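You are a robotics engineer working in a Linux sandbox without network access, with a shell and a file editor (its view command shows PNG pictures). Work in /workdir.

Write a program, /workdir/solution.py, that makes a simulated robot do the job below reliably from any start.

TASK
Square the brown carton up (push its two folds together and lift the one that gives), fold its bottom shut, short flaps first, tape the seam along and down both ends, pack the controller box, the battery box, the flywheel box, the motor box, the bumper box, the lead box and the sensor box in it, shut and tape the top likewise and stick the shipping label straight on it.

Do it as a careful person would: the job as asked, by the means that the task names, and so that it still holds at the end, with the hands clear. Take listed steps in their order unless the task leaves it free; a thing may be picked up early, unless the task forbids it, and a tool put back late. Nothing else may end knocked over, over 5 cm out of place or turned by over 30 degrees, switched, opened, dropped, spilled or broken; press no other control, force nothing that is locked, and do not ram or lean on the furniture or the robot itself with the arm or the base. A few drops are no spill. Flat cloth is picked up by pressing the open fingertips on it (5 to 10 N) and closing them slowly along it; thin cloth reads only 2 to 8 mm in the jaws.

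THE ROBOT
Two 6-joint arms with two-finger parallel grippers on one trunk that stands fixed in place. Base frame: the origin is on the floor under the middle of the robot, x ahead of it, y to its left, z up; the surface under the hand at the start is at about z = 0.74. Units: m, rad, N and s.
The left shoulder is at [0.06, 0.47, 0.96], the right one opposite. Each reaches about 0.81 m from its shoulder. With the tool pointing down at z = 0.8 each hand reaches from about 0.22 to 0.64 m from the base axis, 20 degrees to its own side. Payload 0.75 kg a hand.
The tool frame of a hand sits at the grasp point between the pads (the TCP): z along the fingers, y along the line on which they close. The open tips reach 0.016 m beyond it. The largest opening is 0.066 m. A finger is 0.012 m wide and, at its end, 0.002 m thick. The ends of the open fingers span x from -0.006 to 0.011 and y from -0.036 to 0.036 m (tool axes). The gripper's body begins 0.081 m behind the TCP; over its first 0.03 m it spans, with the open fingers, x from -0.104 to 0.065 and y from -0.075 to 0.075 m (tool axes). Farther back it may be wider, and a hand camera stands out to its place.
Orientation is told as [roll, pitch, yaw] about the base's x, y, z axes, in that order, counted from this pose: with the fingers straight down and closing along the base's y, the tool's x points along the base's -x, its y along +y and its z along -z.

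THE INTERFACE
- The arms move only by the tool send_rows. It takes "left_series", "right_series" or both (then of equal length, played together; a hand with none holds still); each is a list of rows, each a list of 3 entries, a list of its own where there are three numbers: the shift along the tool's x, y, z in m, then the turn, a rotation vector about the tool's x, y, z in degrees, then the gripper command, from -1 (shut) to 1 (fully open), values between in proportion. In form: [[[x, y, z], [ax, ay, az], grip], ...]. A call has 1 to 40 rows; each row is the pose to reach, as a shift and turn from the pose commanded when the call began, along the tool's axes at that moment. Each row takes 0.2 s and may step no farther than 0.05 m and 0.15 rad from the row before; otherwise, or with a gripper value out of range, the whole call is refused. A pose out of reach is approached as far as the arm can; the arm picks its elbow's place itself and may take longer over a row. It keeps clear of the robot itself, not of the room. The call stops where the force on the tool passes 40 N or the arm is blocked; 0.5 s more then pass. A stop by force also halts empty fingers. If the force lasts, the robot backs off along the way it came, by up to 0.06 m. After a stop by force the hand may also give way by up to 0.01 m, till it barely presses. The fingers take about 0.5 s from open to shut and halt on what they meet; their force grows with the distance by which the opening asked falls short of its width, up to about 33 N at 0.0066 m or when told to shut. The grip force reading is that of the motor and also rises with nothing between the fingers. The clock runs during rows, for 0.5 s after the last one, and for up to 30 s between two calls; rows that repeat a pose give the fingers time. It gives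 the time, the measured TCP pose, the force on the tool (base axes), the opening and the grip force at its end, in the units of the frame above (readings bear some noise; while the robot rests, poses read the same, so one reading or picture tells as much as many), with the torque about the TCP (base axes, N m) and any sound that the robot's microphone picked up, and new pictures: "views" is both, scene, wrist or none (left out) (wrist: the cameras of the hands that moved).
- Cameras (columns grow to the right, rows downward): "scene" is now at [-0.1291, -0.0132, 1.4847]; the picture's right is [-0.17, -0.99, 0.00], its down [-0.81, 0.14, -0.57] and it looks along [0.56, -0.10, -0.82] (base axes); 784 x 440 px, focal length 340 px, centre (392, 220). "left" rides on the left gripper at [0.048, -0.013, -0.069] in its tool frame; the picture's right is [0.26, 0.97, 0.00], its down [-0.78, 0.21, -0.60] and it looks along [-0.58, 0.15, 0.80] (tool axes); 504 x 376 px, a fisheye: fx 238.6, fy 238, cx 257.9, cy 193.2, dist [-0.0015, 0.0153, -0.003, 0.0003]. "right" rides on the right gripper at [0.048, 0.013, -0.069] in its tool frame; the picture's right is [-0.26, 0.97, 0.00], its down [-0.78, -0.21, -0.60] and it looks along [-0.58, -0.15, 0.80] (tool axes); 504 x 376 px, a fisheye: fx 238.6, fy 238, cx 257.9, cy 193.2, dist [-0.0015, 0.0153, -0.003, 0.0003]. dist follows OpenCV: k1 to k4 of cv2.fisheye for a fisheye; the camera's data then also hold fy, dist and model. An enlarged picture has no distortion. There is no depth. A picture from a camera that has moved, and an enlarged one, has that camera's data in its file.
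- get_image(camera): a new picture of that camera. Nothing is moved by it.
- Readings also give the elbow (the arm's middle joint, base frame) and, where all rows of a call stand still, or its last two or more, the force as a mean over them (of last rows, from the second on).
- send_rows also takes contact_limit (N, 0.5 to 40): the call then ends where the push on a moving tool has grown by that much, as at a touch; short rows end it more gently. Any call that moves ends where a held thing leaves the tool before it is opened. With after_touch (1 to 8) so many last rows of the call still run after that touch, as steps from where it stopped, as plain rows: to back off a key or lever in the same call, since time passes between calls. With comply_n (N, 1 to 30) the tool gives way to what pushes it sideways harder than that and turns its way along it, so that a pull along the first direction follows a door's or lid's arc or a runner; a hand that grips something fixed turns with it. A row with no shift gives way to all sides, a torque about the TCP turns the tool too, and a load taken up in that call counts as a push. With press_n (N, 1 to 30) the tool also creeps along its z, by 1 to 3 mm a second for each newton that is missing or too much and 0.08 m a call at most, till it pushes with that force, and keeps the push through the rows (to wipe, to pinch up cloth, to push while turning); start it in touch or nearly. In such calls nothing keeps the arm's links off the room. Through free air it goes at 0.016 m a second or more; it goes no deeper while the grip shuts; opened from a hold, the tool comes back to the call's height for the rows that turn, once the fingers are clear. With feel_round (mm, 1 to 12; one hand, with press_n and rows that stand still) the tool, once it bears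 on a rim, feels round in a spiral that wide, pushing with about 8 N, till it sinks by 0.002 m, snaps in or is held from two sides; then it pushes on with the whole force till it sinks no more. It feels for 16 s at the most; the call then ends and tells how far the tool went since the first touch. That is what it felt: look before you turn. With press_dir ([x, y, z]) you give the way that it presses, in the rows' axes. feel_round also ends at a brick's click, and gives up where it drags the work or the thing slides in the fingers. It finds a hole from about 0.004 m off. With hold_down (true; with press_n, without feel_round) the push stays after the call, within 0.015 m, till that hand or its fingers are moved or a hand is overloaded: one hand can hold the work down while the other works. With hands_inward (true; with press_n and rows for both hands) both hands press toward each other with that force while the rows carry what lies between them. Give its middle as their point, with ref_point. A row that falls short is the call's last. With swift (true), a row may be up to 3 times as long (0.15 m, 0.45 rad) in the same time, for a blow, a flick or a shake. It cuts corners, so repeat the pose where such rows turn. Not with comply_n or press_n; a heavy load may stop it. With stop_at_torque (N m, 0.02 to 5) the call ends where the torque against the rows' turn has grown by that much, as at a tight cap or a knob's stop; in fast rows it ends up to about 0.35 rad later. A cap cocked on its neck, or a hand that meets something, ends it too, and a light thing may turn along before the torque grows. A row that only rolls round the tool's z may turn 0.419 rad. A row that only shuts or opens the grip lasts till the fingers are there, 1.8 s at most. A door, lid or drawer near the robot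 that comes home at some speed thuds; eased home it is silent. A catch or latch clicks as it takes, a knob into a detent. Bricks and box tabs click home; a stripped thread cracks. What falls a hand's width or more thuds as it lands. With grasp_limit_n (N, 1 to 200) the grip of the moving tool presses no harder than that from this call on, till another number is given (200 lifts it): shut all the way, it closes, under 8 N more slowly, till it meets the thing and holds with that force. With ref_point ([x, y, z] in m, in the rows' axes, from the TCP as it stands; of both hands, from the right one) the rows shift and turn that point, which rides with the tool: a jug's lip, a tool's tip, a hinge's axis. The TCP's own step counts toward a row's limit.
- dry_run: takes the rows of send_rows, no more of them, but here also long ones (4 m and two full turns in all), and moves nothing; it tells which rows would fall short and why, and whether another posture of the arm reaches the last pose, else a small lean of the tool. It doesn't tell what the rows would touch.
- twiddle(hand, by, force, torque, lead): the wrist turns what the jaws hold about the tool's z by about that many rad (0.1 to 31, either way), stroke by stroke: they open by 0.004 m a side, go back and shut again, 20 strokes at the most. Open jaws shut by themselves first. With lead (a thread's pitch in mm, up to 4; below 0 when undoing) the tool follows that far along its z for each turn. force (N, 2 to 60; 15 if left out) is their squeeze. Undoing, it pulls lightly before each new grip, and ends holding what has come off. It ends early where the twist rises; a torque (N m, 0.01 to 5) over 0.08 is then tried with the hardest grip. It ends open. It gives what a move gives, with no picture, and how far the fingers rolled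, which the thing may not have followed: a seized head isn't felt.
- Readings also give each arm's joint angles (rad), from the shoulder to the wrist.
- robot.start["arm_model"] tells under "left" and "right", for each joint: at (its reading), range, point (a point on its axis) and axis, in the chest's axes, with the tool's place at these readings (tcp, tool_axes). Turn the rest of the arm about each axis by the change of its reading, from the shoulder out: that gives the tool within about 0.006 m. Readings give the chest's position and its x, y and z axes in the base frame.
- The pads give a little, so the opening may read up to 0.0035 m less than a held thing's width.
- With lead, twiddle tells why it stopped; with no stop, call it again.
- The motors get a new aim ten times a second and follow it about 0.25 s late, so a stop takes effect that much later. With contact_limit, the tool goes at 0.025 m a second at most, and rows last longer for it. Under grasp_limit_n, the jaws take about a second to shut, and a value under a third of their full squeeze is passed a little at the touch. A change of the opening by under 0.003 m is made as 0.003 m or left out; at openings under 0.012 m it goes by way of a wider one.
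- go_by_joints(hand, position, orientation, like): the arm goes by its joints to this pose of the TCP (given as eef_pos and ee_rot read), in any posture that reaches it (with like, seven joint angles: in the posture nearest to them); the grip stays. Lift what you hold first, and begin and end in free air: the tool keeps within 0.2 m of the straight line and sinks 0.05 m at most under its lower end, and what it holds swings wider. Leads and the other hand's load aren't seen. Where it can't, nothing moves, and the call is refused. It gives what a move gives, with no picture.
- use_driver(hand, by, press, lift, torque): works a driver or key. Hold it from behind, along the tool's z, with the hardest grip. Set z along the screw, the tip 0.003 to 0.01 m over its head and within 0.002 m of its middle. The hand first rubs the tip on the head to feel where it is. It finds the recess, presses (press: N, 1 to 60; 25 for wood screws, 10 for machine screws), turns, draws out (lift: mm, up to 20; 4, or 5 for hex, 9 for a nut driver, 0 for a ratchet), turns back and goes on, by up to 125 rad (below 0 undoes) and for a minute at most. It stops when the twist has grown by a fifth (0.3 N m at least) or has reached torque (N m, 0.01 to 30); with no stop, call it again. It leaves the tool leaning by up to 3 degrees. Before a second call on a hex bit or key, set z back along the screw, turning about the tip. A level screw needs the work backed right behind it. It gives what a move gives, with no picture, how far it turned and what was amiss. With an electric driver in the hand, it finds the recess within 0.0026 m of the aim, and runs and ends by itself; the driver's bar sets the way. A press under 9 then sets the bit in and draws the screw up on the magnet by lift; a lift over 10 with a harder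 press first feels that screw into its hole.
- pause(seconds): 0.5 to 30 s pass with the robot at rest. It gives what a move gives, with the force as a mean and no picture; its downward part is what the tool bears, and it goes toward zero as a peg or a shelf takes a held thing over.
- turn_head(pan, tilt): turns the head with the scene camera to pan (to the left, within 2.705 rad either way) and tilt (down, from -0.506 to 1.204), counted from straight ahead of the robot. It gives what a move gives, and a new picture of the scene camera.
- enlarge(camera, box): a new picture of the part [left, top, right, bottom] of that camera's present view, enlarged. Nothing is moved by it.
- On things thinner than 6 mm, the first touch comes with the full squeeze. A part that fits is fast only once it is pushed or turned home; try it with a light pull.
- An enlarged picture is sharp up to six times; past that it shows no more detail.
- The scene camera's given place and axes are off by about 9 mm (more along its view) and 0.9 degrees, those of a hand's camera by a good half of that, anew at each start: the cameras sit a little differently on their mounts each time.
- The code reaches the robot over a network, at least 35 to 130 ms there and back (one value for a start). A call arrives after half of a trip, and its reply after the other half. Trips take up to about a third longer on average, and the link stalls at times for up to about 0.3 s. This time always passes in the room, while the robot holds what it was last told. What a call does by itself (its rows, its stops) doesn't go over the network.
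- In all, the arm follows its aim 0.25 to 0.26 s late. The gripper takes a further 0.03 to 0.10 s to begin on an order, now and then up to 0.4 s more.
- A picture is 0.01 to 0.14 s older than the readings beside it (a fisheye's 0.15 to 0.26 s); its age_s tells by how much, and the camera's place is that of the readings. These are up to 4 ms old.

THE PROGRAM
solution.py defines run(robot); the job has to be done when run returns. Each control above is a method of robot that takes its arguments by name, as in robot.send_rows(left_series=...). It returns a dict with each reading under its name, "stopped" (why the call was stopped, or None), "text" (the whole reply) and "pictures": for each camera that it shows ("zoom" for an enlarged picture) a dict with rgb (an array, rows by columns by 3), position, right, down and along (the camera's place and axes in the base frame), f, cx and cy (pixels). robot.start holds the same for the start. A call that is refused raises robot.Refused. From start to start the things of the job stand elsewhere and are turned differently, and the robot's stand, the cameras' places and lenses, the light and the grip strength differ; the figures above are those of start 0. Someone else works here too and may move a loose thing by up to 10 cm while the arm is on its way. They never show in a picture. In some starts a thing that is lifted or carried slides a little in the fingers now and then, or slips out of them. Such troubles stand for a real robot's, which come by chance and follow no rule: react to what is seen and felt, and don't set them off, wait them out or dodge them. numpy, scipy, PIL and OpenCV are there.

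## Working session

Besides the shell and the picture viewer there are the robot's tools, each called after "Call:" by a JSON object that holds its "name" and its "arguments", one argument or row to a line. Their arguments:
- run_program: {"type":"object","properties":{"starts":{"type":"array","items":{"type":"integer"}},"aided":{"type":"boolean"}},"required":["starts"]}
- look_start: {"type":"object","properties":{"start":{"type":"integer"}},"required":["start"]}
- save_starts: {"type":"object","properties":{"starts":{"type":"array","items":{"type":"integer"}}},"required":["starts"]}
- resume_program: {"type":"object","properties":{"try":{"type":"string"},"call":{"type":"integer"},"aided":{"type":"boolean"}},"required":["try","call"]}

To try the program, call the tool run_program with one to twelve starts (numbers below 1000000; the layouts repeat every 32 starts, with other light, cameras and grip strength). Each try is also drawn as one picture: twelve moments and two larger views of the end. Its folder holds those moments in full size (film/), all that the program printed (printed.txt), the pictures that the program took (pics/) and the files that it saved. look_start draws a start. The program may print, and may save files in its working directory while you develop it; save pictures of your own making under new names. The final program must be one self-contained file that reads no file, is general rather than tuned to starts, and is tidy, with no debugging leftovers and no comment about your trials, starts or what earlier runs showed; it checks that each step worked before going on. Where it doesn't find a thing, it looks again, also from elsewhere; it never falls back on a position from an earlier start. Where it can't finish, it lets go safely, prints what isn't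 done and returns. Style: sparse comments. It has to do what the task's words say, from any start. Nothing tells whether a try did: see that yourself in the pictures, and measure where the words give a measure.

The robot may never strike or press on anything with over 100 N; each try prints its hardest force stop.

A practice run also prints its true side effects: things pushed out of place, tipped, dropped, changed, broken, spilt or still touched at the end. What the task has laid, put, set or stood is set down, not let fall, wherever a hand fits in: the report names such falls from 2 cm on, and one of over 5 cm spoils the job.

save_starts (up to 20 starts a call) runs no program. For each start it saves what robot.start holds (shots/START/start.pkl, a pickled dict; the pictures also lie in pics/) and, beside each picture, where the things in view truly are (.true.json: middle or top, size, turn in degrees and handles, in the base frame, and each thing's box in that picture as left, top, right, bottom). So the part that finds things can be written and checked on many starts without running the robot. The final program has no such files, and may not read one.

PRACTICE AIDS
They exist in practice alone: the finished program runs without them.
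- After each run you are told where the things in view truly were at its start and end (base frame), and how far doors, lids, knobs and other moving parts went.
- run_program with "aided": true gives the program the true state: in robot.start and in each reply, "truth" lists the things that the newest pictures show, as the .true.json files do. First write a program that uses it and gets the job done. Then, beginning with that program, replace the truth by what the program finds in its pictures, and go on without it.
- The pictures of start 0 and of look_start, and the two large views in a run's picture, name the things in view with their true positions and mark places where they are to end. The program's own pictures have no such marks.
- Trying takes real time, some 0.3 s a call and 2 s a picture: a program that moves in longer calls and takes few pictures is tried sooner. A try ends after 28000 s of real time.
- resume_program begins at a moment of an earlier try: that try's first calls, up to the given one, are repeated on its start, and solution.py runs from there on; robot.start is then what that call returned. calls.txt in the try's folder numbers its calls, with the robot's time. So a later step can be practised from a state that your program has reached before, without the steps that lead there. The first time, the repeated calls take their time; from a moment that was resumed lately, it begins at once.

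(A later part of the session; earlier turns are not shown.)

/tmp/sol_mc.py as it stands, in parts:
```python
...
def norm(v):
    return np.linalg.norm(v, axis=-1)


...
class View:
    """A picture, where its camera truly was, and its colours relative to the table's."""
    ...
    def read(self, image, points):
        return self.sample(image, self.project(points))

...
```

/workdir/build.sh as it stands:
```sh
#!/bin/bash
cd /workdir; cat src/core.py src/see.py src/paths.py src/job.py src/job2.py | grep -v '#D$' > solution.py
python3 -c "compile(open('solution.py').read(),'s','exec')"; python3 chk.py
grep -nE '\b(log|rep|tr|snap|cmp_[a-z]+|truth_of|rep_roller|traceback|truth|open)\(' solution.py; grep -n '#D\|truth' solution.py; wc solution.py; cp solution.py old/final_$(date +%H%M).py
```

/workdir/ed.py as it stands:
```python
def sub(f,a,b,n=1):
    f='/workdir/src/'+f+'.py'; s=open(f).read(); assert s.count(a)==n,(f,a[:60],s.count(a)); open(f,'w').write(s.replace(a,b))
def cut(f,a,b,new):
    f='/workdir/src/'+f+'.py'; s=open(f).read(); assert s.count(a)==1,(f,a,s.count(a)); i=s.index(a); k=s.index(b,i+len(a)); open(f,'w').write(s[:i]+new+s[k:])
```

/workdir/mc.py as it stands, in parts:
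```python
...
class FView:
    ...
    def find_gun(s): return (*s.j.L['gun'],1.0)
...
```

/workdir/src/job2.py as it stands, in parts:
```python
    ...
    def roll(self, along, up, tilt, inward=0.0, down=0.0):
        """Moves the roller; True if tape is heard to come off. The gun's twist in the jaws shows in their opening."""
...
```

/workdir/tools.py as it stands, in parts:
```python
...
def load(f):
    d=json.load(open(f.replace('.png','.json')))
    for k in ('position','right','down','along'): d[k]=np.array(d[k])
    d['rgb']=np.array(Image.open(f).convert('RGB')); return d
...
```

```bash
cd /workdir && sed -n 175,322p src/see.py; grep -n "def note_gun" -A22 src/job*.py; grep -n "def search_table" -A30 src/job*.py
```

```text
        """The likeness to card; NaN where something dark stands before it, and on the table's brown edge."""
        dark = (self.light < 0.3) & (norm(self.hue) < 0.15)
        dark = cv2.morphologyEx(dark.astype(np.uint8), cv2.MORPH_OPEN, np.ones((9, 9), np.uint8))
        if self.brink is not None:
            (a, b, c), pic = self.brink @ camera_axes(self.picture), self.picture
            rows, columns = np.indices(dark.shape)
            dark[a * (columns - pic["cx"]) + b * (rows - pic["cy"]) + c * pic["f"] < 0] = 1
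        return np.where(cv2.dilate(dark, np.ones((5, 5), np.uint8)), np.float32("nan"), self.likeness(CARD))

    def outline(self, pieces, spacing=0.005):
        """Points on the silhouette of convex pieces, and its direction at each."""
        axes = frame(np.vstack(pieces).mean(0) - self.position, x=EY)

        def flat(points):
            d = (points - self.position) @ axes
            return d[..., :2] / d[..., 2:]

        rings = [v[cv2.convexHull(flat(v).astype(np.float32) * 1000, returnPoints=False)[:, 0]] for v in pieces]
        found = []
        for ring in rings:
            for a, b in zip(ring, np.roll(ring, -1, 0)):
                n = int(round(norm(b - a) / spacing))
                found += [np.r_[a + (b - a) * (k + 0.5) / n, unit(b - a)] for k in range(n)]
        points, along = np.hsplit(np.array(found), 2)
        beside = flat(points) + 0.002 * unit(flat(points + 0.001 * along) - flat(points))[:, ::-1] * (1, -1)
        keep = np.ones(len(points), bool)
        for ring in rings:
            a = flat(ring)
            outward = (np.roll(a, -1, 0) - a)[:, ::-1] * (1, -1)
            keep &= ((beside[:, None] - a) * outward).sum(-1).max(1) > 0
        return points[keep], along[keep]

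    def normals(self, points, along):
        pixels = self.project(points)
        return pixels, unit(self.project(points + 0.001 * along) - pixels)[:, ::-1] * (1, -1)

    def edges(self, field, points, along, reach):
        """The steps in a field near outline points: which have one, their normals, and the pixels of the steps."""
        pixels, normal = self.normals(points, along)
        offsets = np.arange(-np.ceil(reach) - 4, np.ceil(reach) + 4.1, 0.5)
        profile = self.sample(field, pixels[:, None] + normal[:, None] * offsets[:, None])
        total = np.cumsum(np.nan_to_num(profile), 1)
        step = (2 * total[:, 6:-6] - total[:, :-12] - total[:, 12:]) / 6
        step[np.isnan(profile[:, :-12] + profile[:, 12:])] = 0
        offsets = offsets[6:-6] + 0.25
        best = np.argmax((step * (1 - 0.25 * np.abs(offsets) / offsets.max()))[:, 1:-1], 1) + 1
        a, b, c = (step[np.arange(len(step)), best + k] for k in (-1, 0, 1))
        at = offsets[best] + 0.25 * np.clip((a - c) / np.minimum(a - 2 * b + c, -1e-6), -2, 2)
        return (b > 0.33) & (b >= a - 0.01) & (b >= c - 0.01), normal, pixels + normal * at[:, None]

    def search(self, field, shape, centre, yaws, radius, step):
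        """The place on a grid round the centre, and the yaw, at which a shape's outline has the most contrast."""
        grid = np.arange(-radius, radius + step / 2, step)
        shifts, width = cuboid(grid, grid, (0,)), max(2.0, 0.8 * step * self.scale(centre))
        total, known = (cv2.GaussianBlur(k.astype(np.float32), (0, 0), width / 2) for k in (np.nan_to_num(field), np.isfinite(field)))
        field, best = np.where(known > 0.3, total / np.maximum(known, 0.3), np.nan), (-9.0,)
        for yaw in yaws:
            points, along = self.outline(placed(shape, centre, yaw), max(0.006, 1.2 * step))
            normal, pixels = self.normals(points, along)[1] * width, self.project(points + shifts[:, None])
            score = np.nan_to_num(self.sample(field, pixels - normal) - self.sample(field, pixels + normal)).mean(1)
            best = max(best, (score.max(), centre + shifts[score.argmax()], yaw), key=lambda b: b[0])
        return best[1:]

    def fit(self, field, shape, centre, yaw, reaches=(0.008, 0.004, 0.003)):
        """Slides a shape onto the edges of a field; gives its place, its yaw and the share of its outline found."""
        scale, share = self.scale(centre), 0.0
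        for reach in reaches:
            points, along = self.outline(placed(shape, centre, yaw), 0.003)
            good, normal, target = self.edges(field, points, along, reach * scale)
            if good.sum() < 12:
                return centre, yaw, 0.0

            def misfit(x):
                moved = centre + vec(x[0], x[1], 0) + (points[good] - centre) @ rot_z(x[2]).T
                return np.r_[((self.project(moved) - target[good]) * normal[good]).sum(1) / scale / reach, x * (3, 3, 0.3)]

            result = least_squares(misfit, np.zeros(3), loss="cauchy", f_scale=0.3, x_scale=(1, 1, 10))
            if norm(result.x[:2]) > 0.005 + 2 * reach:
                return centre, yaw, 0.0
            centre, yaw = centre + vec(*result.x[:2], 0), yaw + np.degrees(result.x[2])
            visible = max(np.isfinite(self.read(field, points)).sum(), 0.6 * len(points))
            share = np.clip(2 - 2 * np.abs(result.fun[:-3]), 0, 1).sum() / visible
        return centre, yaw, share

    def blobs(self, field, area, z):
        """Middles of the patches of a field that are about as large as an area, the largest first."""
        size = 1 + 2 * int(0.005 * self.scale(vec(0.45, 0, TABLE)))
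        mask = cv2.morphologyEx((field > 0.6).astype(np.uint8), cv2.MORPH_CLOSE, np.ones((size, size), np.uint8))
        stats, middles = cv2.connectedComponentsWithStats(mask)[2:]
        found = [(n, self.point(middle + 0.5, z)) for n, middle in zip(stats[1:, 4], middles[1:]) if n > 15]
        found = [(n / self.scale(p) ** 2 / area, p) for n, p in found if 0.2 < p[0] < 0.85 and -0.8 < p[1] < 0.75]
        return [p for n, p in sorted(found, key=lambda f: -f[0]) if 0.12 < n < 8]

    def find_box(self, name, near=None, floor=TABLE, cover=()):
        """The box as a Block, on whichever face it lies, and how well it fits. With no place to go by, it must be in full view."""
        size, field, best = BOXES[name][0], self.box_field(name), (None, 0.0)
        spots = [near] if near is not None else [
            spot for spot in self.blobs(field, size[0] * size[1], floor + 0.015)
            if all(block.distance(np.linspace(spot, self.position, 100)).min() > 0 for block in cover)]
        for order in ((0, 1, 2), (0, 2, 1), (1, 2, 0)):
            x, y, z = (size[k] for k in order)
            shape = [CORNERS * (x, y, z) / 2]
            for spot in spots[:6]:
                spot = vec(*spot[:2], floor + z / 2)
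                centre, yaw, share = self.fit(field, shape, *self.search(field, shape, spot, range(0, 180, 12), 0.024, 0.004))
                inside = self.read(field, centre + cuboid(*[np.linspace(-0.45, 0.45, 6)] * 3) * (x, y, z) @ rot_z(rad(yaw)).T)
                filled = (inside if near is None else np.nan_to_num(inside)).mean() > 0.4
                if filled and share > best[1] + 0.1 * (best[0] is not None and best[0].size[2] != z):
                    best = Block(centre, yaw, (x, y, z)), share
            if best[1] > 0.8:
                break
        return best

    def has_swung(self, name, hand, corners):
        """Whether the box in a hand has clearly swung round the pads; its corners are those it had in the tool frame."""
        field = cv2.morphologyEx(self.box_field(name), cv2.MORPH_CLOSE, np.ones((9, 9), np.uint8)) - 0.4
        rim = np.linspace(corners[:, None], corners, 5).reshape(-1, 3)

        def cover(angle, slid):
            pixels = self.project(hand.p + ((rim - PAD) @ rot_y(rad(angle)).T + PAD + slid * EZ) @ hand.R.T)
            return field[cv2.fillConvexPoly(np.zeros(field.shape, np.uint8), cv2.convexHull(np.int32(pixels)), 1) > 0]

        angles = np.arange(-72, 73, 8)
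        scores = np.array([max(cover(angle, slid).sum() for slid in (-0.004, 0.002, 0.008)) for angle in angles]) / cover(0, 0).size
        log("   swing", angles[scores.argmax()], round(scores.max() - scores[np.abs(angles) < 20].max(), 3), round(scores.max(), 2))  #D
        return scores.max() > scores[np.abs(angles) < 20].max() + 0.025

    def find_flat(self, centre=None, yaw=None, radius=0.024):
        field = self.card()
        if centre is None:
            centre, yaw = self.search(field, FLAT, vec(0.42, -0.1, TABLE), range(-138, -41, 6), 0.3, 0.02)
        guess = self.search(field, FLAT, centre, yaw + np.arange(-9, 10, 3), radius, radius / 5)
        return self.fit(field, FLAT, *guess, reaches=(0.012, 0.006, 0.003))

    def find_card(self, build, options, centre, yaw):
        """The option whose shape fits the card best, near a place or else farther off: (option, centre, yaw, share)."""
        field, best = self.card(), (None, centre, yaw, 0.0)
        for wide in (False, True):
            for option in options:
                shape = build(option)
                guess = self.search(field, shape, centre, yaw + np.arange(-40, 41, 10), 0.144, 0.016) if wide else (centre, yaw)
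                guess = self.search(field, shape, guess[0], guess[1] + np.arange(-8, 9, 4), 0.024, 0.006)
                best = max(best, (option, *self.fit(field, shape, *guess, reaches=(0.012, 0.007))), key=lambda b: b[3])
            if best[3] > 0.45:
                break
        return best

    def find_gun(self):
src/job.py:149:    def note_gun(self, view):
src/job.py-150-        centre, yaw, share = view.find_gun()
src/job.py-151-        if share > 0.4:
src/job.py-152-            self.gun = centre, yaw
src/job.py-153-            self.things["handle"] = on_table(centre, yaw, (0.13, 0.024, 0.046))
src/job.py-154-            self.things["roll"] = on_table(centre + rot_z(rad(yaw)) @ vec(0.155, 0.013, 0), yaw, (0.175, 0.115, 0.06))
src/job.py-155-        return share > 0.4
src/job.py-156-
src/job.py-157-    def note_fallen_gun(self, view):
src/job.py-158-        centre, yaw, share, rest = view.find_fallen_gun()
src/job.py-159-        if share > 0.27:
src/job.py-160-            self.gun, self.gun_rest = (centre, wrap(yaw, 360)), rest
src/job.py-161-            handle, *others = fallen_gun(*rest)
src/job.py-162-            for name, piece in (("handle", handle), ("roll", np.vstack(others))):
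src/job.py-163-                low, high = piece.min(0) * (1, 1, 0), piece.max(0)
src/job.py-164-                self.things[name] = on_table(centre + rot_z(rad(yaw)) @ (low + high) * (0.5, 0.5, 0), yaw, high - low)
src/job.py-165-        return share > 0.27
src/job.py-166-
src/job.py-167-    def note_label(self, view):
src/job.py-168-        centre, yaw, share = view.find_label(self.label)
src/job.py-169-        if share > 0.5:
src/job.py-170-            self.label = centre, yaw
src/job.py-171-            self.things["feeder"] = on_table(centre + 0.013 * heading(yaw + 90), yaw, (0.135, 0.155, 0.085))
src/job.py:174:    def search_table(self, found, what):
src/job.py-175-        """Looks all over the table, with the arms out of the way and then with the hands' cameras."""
src/job.py-176-        self.unhand()
src/job.py-177-        self.rig.rest(*HANDS)
src/job.py-178-        for y in (0.3, -0.05, -0.4):
src/job.py-179-            if found(self.eyes.scene(cuboid((0.22, 0.8), (y - 0.33, y + 0.33), (TABLE,)))):
src/job.py-180-                return
src/job.py-181-        for h, x, y in (("left", 0.45, 0.3), ("left", 0.55, 0.05), ("right", 0.55, -0.15), ("right", 0.45, -0.4)):
src/job.py-182-            seen = found(self.eyes.peer(h, vec(x, y, TABLE), vec(0.2, 0, -1), 0.4, (0.25, 0.38)))
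src/job.py-183-            self.rig.rest(h)
src/job.py-184-            if seen:
src/job.py-185-                return
src/job.py-186-        raise Failed(f"the {what} is not to be seen")
src/job.py-187-
src/job.py-188-    def seek_lost(self):
src/job.py-189-        for name in self.unpacked:
src/job.py-190-            if self.things[name] is NOWHERE and not (self.held and name == self.held[1]):
src/job.py-191-                self.search_table(lambda view: self.spot_box(view, name), name + " box")
src/job.py-192-
src/job.py-193-    def seek_box(self, name):
src/job.py-194-        self.things[name] = NOWHERE
src/job.py-195-        self.see_boxes()
src/job.py-196-        self.seek_lost()
src/job.py-197-
src/job.py-198-    # -------------------------------------------------------------- boxes
src/job.py-199-
src/job.py-200-    def grasps(self, h, name, askew=False):
src/job.py-201-        box = self.things[name]
src/job.py-202-        tilts = list(itertools.product((0, -15, 15, -30, 30), (0, -12, 12))) if askew else [(0, 0)]
src/job.py-203-        options = [(turn + skew, lean, roll) for turn in (0, 90, 180, 270) for skew, roll in tilts
src/job.py-204-                   for lean in (-30, -20, -10, 0, 10, 20, 30, 38, 45) if span(box, turn + skew, roll) < 0.0605]
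```

```bash
cd /workdir && ls runs | tail -20; cat /tmp/x.py; cat off.py | head -60; ls runs/145* | head; grep -n "def unhand" -A14 src/job*.py
```

```text
139_start86
139_start87
139_start88
140_start79
141_start79
142_start79
143_start79
144_start79
145_start100
145_start89
145_start90
145_start91
145_start92
145_start93
145_start96
145_start97
145_start98
145_start99
146_start90
146_start93

_look = Job.look_for_gun
def both_looks(self, centre, yaw):
    for tag, v in (("scene", self.eyes.scene(on_table(centre + 0.08 * heading(yaw), 0, (0.5, 0.5, 0.06)).corners())), ("hand", self.eyes.hand("right"))):
        c, y, s = v.find_gun(); log("LOOK", tag, self.rig.pose("right").p.round(2), c, round(y), round(s, 2))
    return _look(self, centre, yaw)
Job.look_for_gun = both_looks
exec(open('/workdir/plan1.py').read().split("if __name__")[0])
import zlib
log=lambda *a: None
def loadck(f):
    n,name,truth,st=pickle.loads(zlib.decompress(open(f,'rb').read())); r=types.SimpleNamespace(n=n,truth=truth); return thaw(st,{},r)
def why(g,h,path,ignore=()):
    path=densify(path); arm=g.arm[h]; out=[]
    gap=max(arm.gap if a.gap is None else a.gap for a in path)
    for q in arm.postures(path[:1])[:,0]:
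        Q=arm.track(path,q); m=np.nan_to_num(np.minimum(Q-LIMITS[:,0],LIMITS[:,1]-Q),nan=-9); i,k=np.unravel_index(m.argmin(),m.shape)
        c=g.clearance(h,np.nan_to_num(Q),(*ignore,OTHER[h]),gap)
        out.append(f"m{m.min():.2f}(j{k}@{i}/{len(Q)}) el{np.nanmin(Q[:,2]):.2f} w{np.nanmin(np.abs(Q[:,4])):.2f}@{np.nanargmin(np.abs(Q[:,4])) if np.isfinite(Q[:,4]).any() else -1} c{c.min()*1000:.0f}@{c.argmin()}")
    return " | ".join(out)
def sview(j,f):
    p=load(f); return View(p,*Eyes.scene_camera(p,j.eyes.error),j.eyes.white['scene'])
def overlay(v,field,pieces,reach=.004):
    im=np.clip(v.picture['rgb']*1.4,0,255).astype(np.uint8).copy(); P,A=v.outline(pieces,.006); good,n,t=v.edges(field,P,A,reach*v.scale(P[0]))
    for p,g in zip(v.project(P),good): cv2.circle(im,(int(p[0]),int(p[1])),1,(0,255,0) if g else (255,0,255),-1)
    return im
def grey(f): return np.dstack([np.where(np.isnan(f),0,f*255),np.nan_to_num(f)*255,np.where(np.isnan(f),160,f*255)]).astype(np.uint8)
runs/145_start100:
calls.txt
film
film.png
pics
printed.txt
solution.py

runs/145_start89:
calls.txt
src/job2.py:314:    def unhand(self):
src/job2.py-315-        """Takes the left hand off the shut flaps."""
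src/job2.py-316-        if self.holding:
src/job2.py-317-            self.holding = False
src/job2.py-318-            self.rig.withdraw("left")
src/job2.py-319-            self.rig.rest("left")
src/job2.py-320-
src/job2.py-321-    def fold_long_flaps(self):
src/job2.py-322-        """Shuts both long flaps and leaves the left hand on them; False if they jam."""
src/job2.py-323-        rig = self.rig
src/job2.py-324-
src/job2.py-325-        def path(h, carton, *how):
src/job2.py-326-            return ([long_flap(h, carton, 0, *how, off=0.045)] + [long_flap(h, carton, a, *how, off=-0.02) for a in range(0, 91, 15)]
src/job2.py-327-                    + [straddling(carton, 0.01)] * (h == "left"))
src/job2.py-328-
```

```bash
cd /workdir && cat runs/145_start90/printed.txt | head; grep -h LOOK runs/146_start90/printed.txt | head -30; grep -n "get_image\|enlarge\|turn_head" runs/145_start90/calls.txt | awk '{print $1,$2,$3,$4,$5,$6,$7}' | wc -l; ls runs/145_start90/pics | wc -l; tail -3 runs/145_start90/calls.txt | cut -c1-200; tail -3 runs/145_start89/calls.txt | cut -c1-200
```

```text
Trouble: the tape gun cannot be taken up.
The carton is packed, taped and labelled.
176
512
1250 2396.3 s send_rows
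1251 2396.4 s enlarge
1252 2396.7 s enlarge
1028 2065.1 s send_rows
1029 2065.2 s enlarge
1030 2065.5 s enlarge
```

```bash
cd /workdir && cat runs/146_start90/printed.txt | cut -c1-200 | tail -30; ls runs/146_start90 runs/146_start93; cat runs/145_start90/calls.txt | awk '{printf "%s:%s ", $1, substr($4,1,4)}' | fold -w 220 | sed -n 18,48p
```

```text
runs/146_start90:
cal.dat
calibrate.ck
calls.txt
clear.ck
film
film.png
log.txt
pics
printed.txt
solution.py
square.ck
stand_up.ck
survey.ck
tape_bottom1.ck

runs/146_start93:
cal.dat
calibrate.ck
calls.txt
clear.ck
film
film.png
log.txt
pics
printed.txt
solution.py
square.ck
stand_up.ck
survey.ck
tape_bottom1.ck
end 429:send 430:send 431:send 432:send 433:send 434:send 435:enla 436:enla 437:enla 438:enla 439:send 440:send 441:send 442:send 443:send 444:send 445:send 446:send 447:send 448:send 449:go_b 450:go_b 451:enla 452:go_b 
453:go_b 454:enla 455:enla 456:enla 457:send 458:send 459:send 460:send 461:send 462:send 463:send 464:send 465:send 466:enla 467:enla 468:enla 469:enla 470:send 471:send 472:send 473:send 474:send 475:send 476:send 477:
send 478:send 479:send 480:go_b 481:go_b 482:enla 483:go_b 484:go_b 485:enla 486:enla 487:enla 488:send 489:send 490:send 491:send 492:send 493:send 494:send 495:send 496:send 497:send 498:go_b 499:send 500:go_b 501:enla
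 502:enla 503:enla 504:enla 505:send 506:send 507:send 508:enla 509:send 510:send 511:send 512:send 513:send 514:send 515:send 516:send 517:send 518:send 519:send 520:send 521:paus 522:send 523:send 524:send 525:send 526
:send 527:enla 528:enla 529:send 530:go_b 531:go_b 532:enla 533:send 534:send 535:send 536:send 537:send 538:send 539:send 540:send 541:send 542:send 543:send 544:send 545:send 546:send 547:send 548:send 549:send 550:sen
d 551:send 552:send 553:send 554:send 555:send 556:send 557:send 558:send 559:send 560:send 561:send 562:send 563:send 564:send 565:send 566:send 567:send 568:send 569:send 570:send 571:send 572:send 573:send 574:send 57
5:send 576:send 577:send 578:go_b 579:go_b 580:enla 581:send 582:send 583:enla 584:enla 585:send 586:send 587:send 588:enla 589:enla 590:enla 591:enla 592:send 593:send 594:send 595:enla 596:send 597:send 598:send 599:se
nd 600:send 601:send 602:send 603:send 604:send 605:enla 606:send 607:send 608:send 609:enla 610:send 611:send 612:send 613:send 614:send 615:send 616:send 617:send 618:send 619:enla 620:enla 621:enla 622:send 623:send 6
24:enla 625:send 626:enla 627:send 628:send 629:enla 630:enla 631:send 632:go_b 633:go_b 634:enla 635:send 636:send 637:send 638:send 639:send 640:send 641:send 642:send 643:send 644:send 645:send 646:send 647:go_b 648:g
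o_b 649:enla 650:enla 651:enla 652:enla 653:enla 654:send 655:send 656:enla 657:send 658:enla 659:send 660:go_b 661:go_b 662:enla 663:send 664:send 665:send 666:send 667:send 668:send 669:send 670:send 671:send 672:send 
673:send 674:send 675:send 676:send 677:send 678:send 679:send 680:send 681:send 682:send 683:send 684:send 685:send 686:send 687:send 688:send 689:send 690:send 691:send 692:send 693:send 694:send 695:send 696:send 697:
send 698:send 699:send 700:send 701:send 702:send 703:send 704:send 705:go_b 706:go_b 707:enla 708:send 709:send 710:enla 711:enla 712:send 713:send 714:send 715:enla 716:enla 717:enla 718:enla 719:send 720:send 721:send
 722:enla 723:send 724:send 725:send 726:send 727:send 728:paus 729:send 730:send 731:send 732:send 733:send 734:send 735:enla 736:enla 737:send 738:send 739:send 740:send 741:send 742:enla 743:send 744:send 745:send 746
:send 747:send 748:send 749:send 750:send 751:send 752:send 753:send 754:enla 755:send 756:send 757:enla 758:send 759:send 760:send 761:send 762:send 763:send 764:send 765:send 766:send 767:enla 768:send 769:send 770:sen
d 771:send 772:send 773:send 774:send 775:send 776:send 777:send 778:send 779:send 780:send 781:send 782:send 783:send 784:send 785:send 786:send 787:send 788:send 789:send 790:send 791:send 792:go_b 793:go_b 794:go_b 79
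5:send 796:send 797:send 798:send 799:send 800:send 801:send 802:send 803:send 804:go_b 805:enla 806:send 807:send 808:send 809:send 810:send 811:send 812:send 813:send 814:send 815:send 816:send 817:send 818:send 819:se
nd 820:send 821:send 822:send 823:send 824:send 825:send 826:send 827:enla 828:send 829:send 830:send 831:send 832:send 833:send 834:send 835:send 836:send 837:send 838:send 839:send 840:send 841:send 842:send 843:send 8
44:send 845:send 846:send 847:send 848:send 849:send 850:enla 851:send 852:send 853:send 854:send 855:send 856:send 857:send 858:send 859:send 860:send 861:send 862:send 863:send 864:send 865:send 866:send 867:send 868:s
end 869:send 870:enla 871:send 872:send 873:send 874:send 875:send 876:send 877:send 878:send 879:send 880:send 881:send 882:send 883:send 884:send 885:send 886:send 887:send 888:send 889:send 890:send 891:send 892:send 
893:enla 894:send 895:send 896:send 897:send 898:send 899:send 900:send 901:send 902:send 903:send 904:send 905:send 906:send 907:send 908:send 909:send 910:send 911:send 912:send 913:send 914:send 915:enla 916:send 917:
send 918:send 919:send 920:send 921:send 922:send 923:send 924:send 925:send 926:send 927:send 928:send 929:send 930:send 931:send 932:send 933:send 934:send 935:send 936:send 937:send 938:send 939:send 940:send 941:enla
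 942:send 943:send 944:send 945:send 946:send 947:send 948:send 949:send 950:send 951:send 952:send 953:send 954:send 955:send 956:send 957:send 958:send 959:enla 960:enla 961:enla 962:enla 963:send 964:send 965:enla 966
:send 967:send 968:send 969:send 970:send 971:send 972:send 973:enla 974:enla 975:send 976:send 977:send 978:enla 979:send 980:send 981:send 982:send 983:send 984:send 985:send 986:send 987:send 988:send 989:send 990:sen
d 991:send 992:send 993:send 994:send 995:send 996:send 997:send 998:send 999:send 1000:send 1001:send 1002:send 1003:send 1004:send 1005:send 1006:send 1007:send 1008:send 1009:send 1010:send 1011:send 1012:paus 1013:se
nd 1014:send 1015:send 1016:send 1017:send 1018:send 1019:enla 1020:enla 1021:send 1022:go_b 1023:go_b 1024:enla 1025:send 1026:send 1027:send 1028:send 1029:send 1030:send 1031:send 1032:send 1033:send 1034:send 1035:se
nd 1036:send 1037:send 1038:send 1039:send 1040:send 1041:send 1042:send 1043:send 1044:send 1045:send 1046:send 1047:send 1048:send 1049:send 1050:send 1051:send 1052:send 1053:send 1054:send 1055:send 1056:send 1057:se
nd 1058:send 1059:send 1060:send 1061:send 1062:send 1063:send 1064:send 1065:go_b 1066:go_b 1067:enla 1068:send 1069:send 1070:enla 1071:enla 1072:send 1073:send 1074:send 1075:enla 1076:enla 1077:send 1078:send 1079:se
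nd 1080:enla 1081:send 1082:send 1083:send 1084:send 1085:send 1086:send 1087:send 1088:send 1089:send 1090:enla 1091:send 1092:send 1093:send 1094:enla 1095:send 1096:send 1097:send 1098:send 1099:send 1100:send 1101:se
nd 1102:send 1103:send 1104:enla 1105:enla 1106:enla 1107:send 1108:send 1109:enla 1110:send 1111:enla 1112:send 1113:go_b 1114:go_b 1115:enla 1116:send 1117:send 1118:send 1119:send 1120:send 1121:send 1122:send 1123:se
nd 1124:send 1125:send 1126:send 1127:send 1128:send 1129:send 1130:send 1131:send 1132:send 1133:send 1134:send 1135:send 1136:send 1137:send 1138:send 1139:send 1140:send 1141:send 1142:send 1143:send 1144:send 1145:se
nd 1146:send 1147:send 1148:send 1149:send 1150:send 1151:send 1152:send 1153:send 1154:send 1155:send 1156:send 1157:send 1158:send 1159:send 1160:go_b 1161:go_b 1162:enla 1163:send 1164:send 1165:enla 1166:enla 1167:se
```

```bash
cd /workdir && ls runs/145_start90/pics | grep png | awk -F_ '$1>=400 && $1<=510' | tr '\n' ' '; echo; grep -h LOOK runs/146_start90/log.txt | cut -c1-150; sed -n 1,14p plan1.py | cut -c1-200; cat mont.py | head -20
```

```text
405_zoom.png 408_zoom.png 409_zoom.png 410_zoom.png 412_left.png 415_left.png 418_right.png 420_zoom.png 421_zoom.png 422_zoom.png 423_zoom.png 425_left.png 429_left.png 432_right.png 437_zoom.png 440_zoom.png 441_zoom.png 442_zoom.png 444_left.png 447_left.png 450_right.png 453_zoom.png 454_zoom.png 455_zoom.png 456_zoom.png 458_left.png 461_left.png 464_right.png 469_zoom.png 472_zoom.png 473_zoom.png 474_zoom.png 476_left.png 480_left.png 483_right.png 485_zoom.png 486_zoom.png 487_zoom.png 488_zoom.png 490_left.png 493_left.png 496_right.png 501_zoom.png 504_zoom.png 505_zoom.png 506_zoom.png 509_left.png 
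LOOK scene [ 0.34 -0.55  1.07] [ 0.416 -0.382  0.74 ] 20 0.69
LOOK hand [ 0.34 -0.55  1.07] [ 0.418 -0.384  0.74 ] 19 0.51
LOOK scene [ 0.34 -0.55  1.08] [ 0.416 -0.382  0.74 ] 20 0.48
LOOK hand [ 0.34 -0.55  1.08] [ 0.417 -0.38   0.74 ] 18 0.57
LOOK scene [ 0.45 -0.37  0.88] [ 0.416 -0.38   0.74 ] 19 0.47
LOOK hand [ 0.45 -0.37  0.88] [ 0.555 -0.274  0.74 ] -62 0.19
LOOK scene [ 0.34 -0.55  1.08] [ 0.413 -0.376  0.74 ] 20 0.46
LOOK hand [ 0.34 -0.55  1.08] [ 0.418 -0.38   0.74 ] 21 0.6
# offline planning check of clear() with true positions
exec(open('tools.py').read()); exec(compile(open('src/paths.py').read(),'src/paths.py','exec')); exec(compile(open('src/job.py').read()+open('src/job2.py').read(),'job','exec'))
import types,time
log=lambda *a: None
EDG=[[0.23, 0.5], [0.23, 0.44], [0.25, 0.51], [0.25, 0.55], [0.23, 0.5], [0.22, 0.5], [0.29, 0.61], [0.29, 0.59], [0.23, 0.42], [0.22, 0.65], [0.26, 0.45], [0.23, 0.53], [0.26, 0.55], [0.29, 0.56], [0
def world(n):
    T=things(n); j=Job(types.SimpleNamespace(start=pickle.load(open(f'shots/{n}/start.pkl','rb')))); g=j.rig; g.last=dict(g.last)
    for h in HANDS: g.last[h+'_joint angles']=np.insert(REST,2,0); g.arm[h].lose(REST)
    g.rest=lambda *a: None; j.survey=lambda: None; j.edges=EDG[n]
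    t=T['brown carton inside']; u=heading(t['yaw']); j.flat=(vec(*t['top'][:2],TABLE)+.085*u+.045*np.cross(EZ,u),t['yaw']); j.things['flat']=on_table(*j.flat,(.41,.273,.012))
    for k in BOXES:
        if k+' box' in T: t=T[k+' box']; j.things[k]=Block(t['centre'],t['yaw'],t['size'])
        else: j.things[k]=on_table(vec(.6,-.1,0),30,BOXES[k][0])
    t=T.get('red tape gun')
import sys
from PIL import Image, ImageDraw
def mont(files, out, cols=2, w=784):
    ims=[]
    for f in files:
        im=Image.open(f).convert('RGB'); s=w/im.width
        im=im.resize((w,int(im.height*s)),Image.LANCZOS)
        ImageDraw.Draw(im).text((3,3),f.split('/')[-1],fill=(255,255,0)); ims.append(im)
    rows=[ims[i:i+cols] for i in range(0,len(ims),cols)]
    H=sum(max(i.height for i in r) for r in rows)
    W=Image.new('RGB',(w*cols,H)); y=0
    for r in rows:
        for k,i in enumerate(r): W.paste(i,(k*w,y))
        y+=max(i.height for i in r)
    W.save(out)
if __name__=='__main__':
    mont(sys.argv[4:],sys.argv[1],int(sys.argv[2]),int(sys.argv[3]))
```

```bash
cd /workdir && d=runs/145_start90/pics; python3 mont.py /tmp/m.png 3 420 $d/437_zoom.png $d/440_zoom.png $d/441_zoom.png $d/453_zoom.png $d/454_zoom.png $d/456_zoom.png; sed -n 1,50p src/job.py | head -70
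```

```text
# ------------------------------------------------------------------ the job

BODY = vec(0.248, 0.178, 0.109)
STATIONS = {  # x, y and axis of the carton, and the least distance of its middle from the table's near edge
    "open": (0.395, -0.11, -92, 0.0), "stand": (0.35, -0.05, 105, 0.09), "tape": (0.395, -0.14, 125, 0.115),
    "turn": (0.455, -0.05, 95, 0.172), "pack": (0.37, 0.0, 122, 0.095), "label": (0.37, -0.025, 119, 0.11)}
STACKS = ((-0.07, 26, 0.024), (0.007, 8, 0.0), (0.078, -14, -0.02))  # place on the carton's axis; the hand's lean and offset there
STACK_OF = dict(zip(BOXES, (0, 0, 1, 1, 2, 2, 1)))
FLOOR = TABLE + 0.006
NOWHERE = Block(-EZ, 0, (0.01, 0.01, 0.01))


def on_table(centre, yaw, size):
    return Block((*centre[:2], TABLE + size[2] / 2), yaw, size)


def across(box, turn):
    """The width of a box between jaws that are turned so far from its length."""
    return box.size[1 - int(round(turn / 90)) % 2]


def span(box, turn, roll):
    """The widest that jaws can close on a box which they meet askew."""
    skew = rad(abs(wrap(turn, 90)))
    return across(box, turn) / np.cos(skew) / np.cos(rad(roll)) + 0.014 * np.tan(skew)


def box_grasp(box, turn, lean, roll=0, slide=0.0):
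    """The open hand round a box, its x turned from the box's length, its wrist leaning that way."""
    way = heading(box.yaw + turn)
    R = expm(way * rad(roll)) @ frame(leaning(way, lean), x=way)
    pad = box.centre + slide * way
    lowest = 0.005 + 0.01 * np.cos(rad(lean)) + 0.008 * abs(np.sin(rad(lean))) + 0.015 * abs(np.sin(rad(roll)))
    pad[2] = max(pad[2], box.top - box.size[2] + lowest)
    return Pose(pad - R @ PAD, R, min(OPEN, span(box, turn, roll) + 0.024))


def jaws(box):
    return Block(box.centre, box.yaw, (0.03, box.size[1] + 0.052, 0.1))


def pick_path(box, *how):
    grasp = box_grasp(box, *how)
    return [grasp.moved(0.025 * EZ - 0.055 * grasp.R[:, 2]), grasp.moved(0.028 * EZ), grasp, grasp.moved(0.06 * EZ)]


def put_path(box, lean, roll, slide=0.0, slant=1):
    """Down at a slant, which drags a box that hangs by one end level again; then straight up."""
```

View /tmp/m.png

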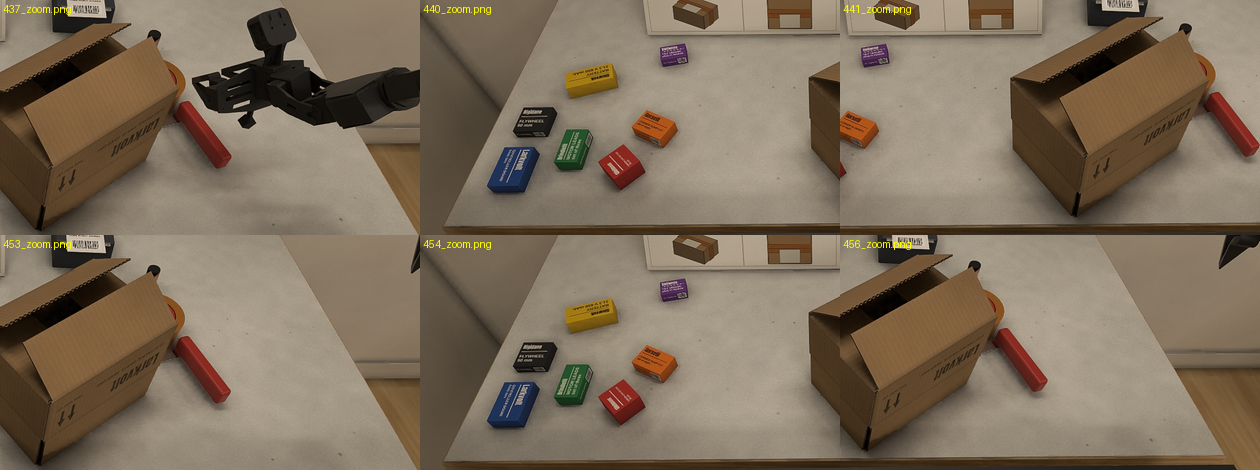

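```bash
cd /workdir && cat > /tmp/t.py <<'E'
exec(open('off.py').read())
d='runs/145_start90/pics/'
for n in (405,408,420,423,437,441,442,453,456,469,474,485,488,501,506):
    p=load(d+f'{n}_zoom.png')
    try:
        v=View(p); c,y,s=v.find_gun(); print(n,None if c is None else c.round(3),round(y),round(s,2))
    except Exception as e: print(n,e)
E
python3 /tmp/t.py; grep -n "note_gun\|look_for_gun\|self.gun = \|self.gun,\|self.gun =" src/*.py | cut -c1-170
```

```text
405 [ 0.41  -0.384  0.74 ] 21 0.41
408 [0.348 0.359 0.74 ] 48 0.18
420 [ 0.41  -0.384  0.74 ] 21 0.44
423 [ 0.41  -0.384  0.74 ] 21 0.45
437 [ 0.409 -0.384  0.74 ] 21 0.43
441 [ 0.409 -0.384  0.74 ] 21 0.42
442 [ 0.409 -0.384  0.74 ] 21 0.41
453 [ 0.409 -0.384  0.74 ] 21 0.4
456 [ 0.409 -0.384  0.74 ] 21 0.4
469 [ 0.409 -0.384  0.74 ] 21 0.41
474 [ 0.409 -0.384  0.74 ] 21 0.44
485 [ 0.41  -0.384  0.74 ] 21 0.42
488 [ 0.409 -0.384  0.74 ] 21 0.4
501 [ 0.409 -0.384  0.74 ] 21 0.43
506 [ 0.409 -0.384  0.74 ] 21 0.41
src/job.py:70:        self.gun = self.gun_home = self.gun_origin = self.gun_width = self.gun_rest = None
src/job.py:136:        self.note_gun(right)
src/job.py:149:    def note_gun(self, view):
src/job.py:152:            self.gun = centre, yaw
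src/job.py:160:            self.gun, self.gun_rest = (centre, wrap(yaw, 360)), rest
src/job2.py:367:    def look_for_gun(self, centre, yaw):
src/job2.py:370:        return self.note_gun(self.eyes.scene(around)) or self.note_gun(self.eyes.hand("right"))
src/job2.py:375:        if not (was and self.look_for_gun(*was)):
src/job2.py:376:            self.search_table(self.note_gun, "tape gun")
src/job2.py:378:        cmp_gun(self.rig, *self.gun, 1)  #D
src/job2.py:478:        grasps = rig.ranked("right", lambda *how: dangling(*self.gun, self.gun_rest, *how),
src/job2.py:480:        how, q = rig.choose("right", lambda *how: dangling(*self.gun, self.gun_rest, *how),
src/job2.py:482:        (_, above, grasp, lifted), (laid, start) = dangling(*self.gun, self.gun_rest, *how), lays[how[1]][0]
src/job2.py:542:                if self.look_for_gun(centre, yaw) and norm(self.gun[0] - centre) < 0.022 and abs(self.gun[1] - yaw) < 15:
```

```bash
cd /workdir && python3 - <<'E'
from ed import *
sub('job','''        centre, yaw, share = view.find_gun()
        if share > 0.4:
''','''        """Less of the gun need be seen where it is known to lie, as the carton may hide its roll."""
        centre, yaw, share = view.find_gun()
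        found = share > 0.4 or share > 0.28 and bool(self.gun) and norm(centre - self.gun[0]) < 0.015 and abs(yaw - self.gun[1]) < 6
        if found:
''')
sub('job','''yaw, (0.175, 0.115, 0.06))
        return share > 0.4
''','''yaw, (0.175, 0.115, 0.06))
        return found
''')
E
sed -n 149,158p src/job.py; sed -n 528,560p src/job2.py; grep -n "def hand" -A8 src/see.py; grep -n "class FEyes" -A30 mc.py | grep -n "def " 
```

```text
    def note_gun(self, view):
        """Less of the gun need be seen where it is known to lie, as the carton may hide its roll."""
        centre, yaw, share = view.find_gun()
        found = share > 0.4 or share > 0.28 and bool(self.gun) and norm(centre - self.gun[0]) < 0.015 and abs(yaw - self.gun[1]) < 6
        if found:
            self.gun = centre, yaw
            self.things["handle"] = on_table(centre, yaw, (0.13, 0.024, 0.046))
            self.things["roll"] = on_table(centre + rot_z(rad(yaw)) @ vec(0.155, 0.013, 0), yaw, (0.175, 0.115, 0.06))
        return found

                self.take_gun()
            ((raised,), q), offs = self.way_home((*offs, 0, 0.025, 0.05, 0.08, 0.12)), ()
            start, above, near, grasp, _ = gun_path(*self.gun_home, raised)
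            rig.travel("right", q, pace=0.7)
            rig.move(right=near.moved(gap=SHUT), shift=0.012)
            rig.settle("right")
            if self.holds_gun():
                rig.move(right=grasp.moved(0.001 * EZ, SHUT), shift=0.004)
                rig.arm["right"].carry()
                rig.grip(2, right=SHUT)
                rig.grip(3, right=grasp.gap)
                rig.move(right=[above, start], shift=0.012)
                rig.rest("right")
                centre, yaw = self.gun_home
                if self.look_for_gun(centre, yaw) and norm(self.gun[0] - centre) < 0.022 and abs(self.gun[1] - yaw) < 15:
                    self.gun_out = False
                    return
        raise Failed("the tape gun cannot be laid back")

    def lay_gun_aside(self):
        """Makes room where the gun hems the carton in."""
        if not (self.gun_origin or self.gun_out or self.label_grip):
            self.take_gun()
            self.put_gun(0.11, 0.08)

    def return_gun(self):
        if self.gun_origin and not self.gun_out:
            self.take_gun()
        if self.gun_out:
            self.gun_home, self.gun_origin = self.gun_origin or self.gun_home, None
            self.put_gun()
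        if self.gun_origin and norm(self.gun[0] - self.gun_origin[0]) > 0.04:
            raise Failed("the tape gun's place is not free")
415:    def hand_camera(self, h, q, offset, base, mount):
416-        (p, R), (place, axes) = fk(h, q + offset)[:2], self.rig.arm[h].eye
417-        return p + base + R @ (place + mount[:3]), R @ expm(mount[3:]) @ axes
418-
419-    def scene(self, points=None):
420-        """A new picture of the scene camera, enlarged on these points."""
421-        if points is None:
422-            picture = self.rig.robot.get_image(camera="scene")["pictures"]["scene"]
423-        else:
--
432:    def hand(self, h):
433-        rig, arm = self.rig, self.rig.arm[h]
434-        rig.play({h: [(arm.want, arm.gap, arm.push)]}, views="wrist")
435-        camera = self.hand_camera(h, rig.joints(h), arm.offset, arm.base, arm.mount)
436-        return View(rig.last["pictures"][h], *camera, self.white.get(h))
437-
438-    def postures(self, h, target, direction, spread, distances):
439-        """Easy postures in free air from which a hand's camera looks at the target in about that direction."""
440-        rig, (place, axes), poses = self.rig, self.rig.arm[h].eye, []
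```

```bash
cd /workdir && ./build.sh 2>&1 | tail -5; diff old/final_0745.py solution.py
```

```text
undefined self top
900:            logs = np.log([self.read(self.rgb[..., k], points[:, None] + patch).mean(1) for k in range(3)]).T
  2668  16786 139056 solution.py
1447a1448
>         """Less of the gun need be seen where it is known to lie, as the carton may hide its roll."""
1449c1450,1451
<         if share > 0.4:
---
>         found = share > 0.4 or share > 0.28 and bool(self.gun) and norm(centre - self.gun[0]) < 0.015 and abs(yaw - self.gun[1]) < 6
>         if found:
1453c1455
<         return share > 0.4
---
>         return found
2061c2063,2065
<         return self.note_gun(self.eyes.scene(on_table(centre + 0.08 * heading(yaw), 0, (0.5, 0.5, 0.06)).corners()))
---
>         """With the head's camera or, as the carton may hide the gun from it, with the right hand's."""
>         around = on_table(centre + 0.08 * heading(yaw), 0, (0.5, 0.5, 0.06)).corners()
>         return self.note_gun(self.eyes.scene(around)) or self.note_gun(self.eyes.hand("right"))
```

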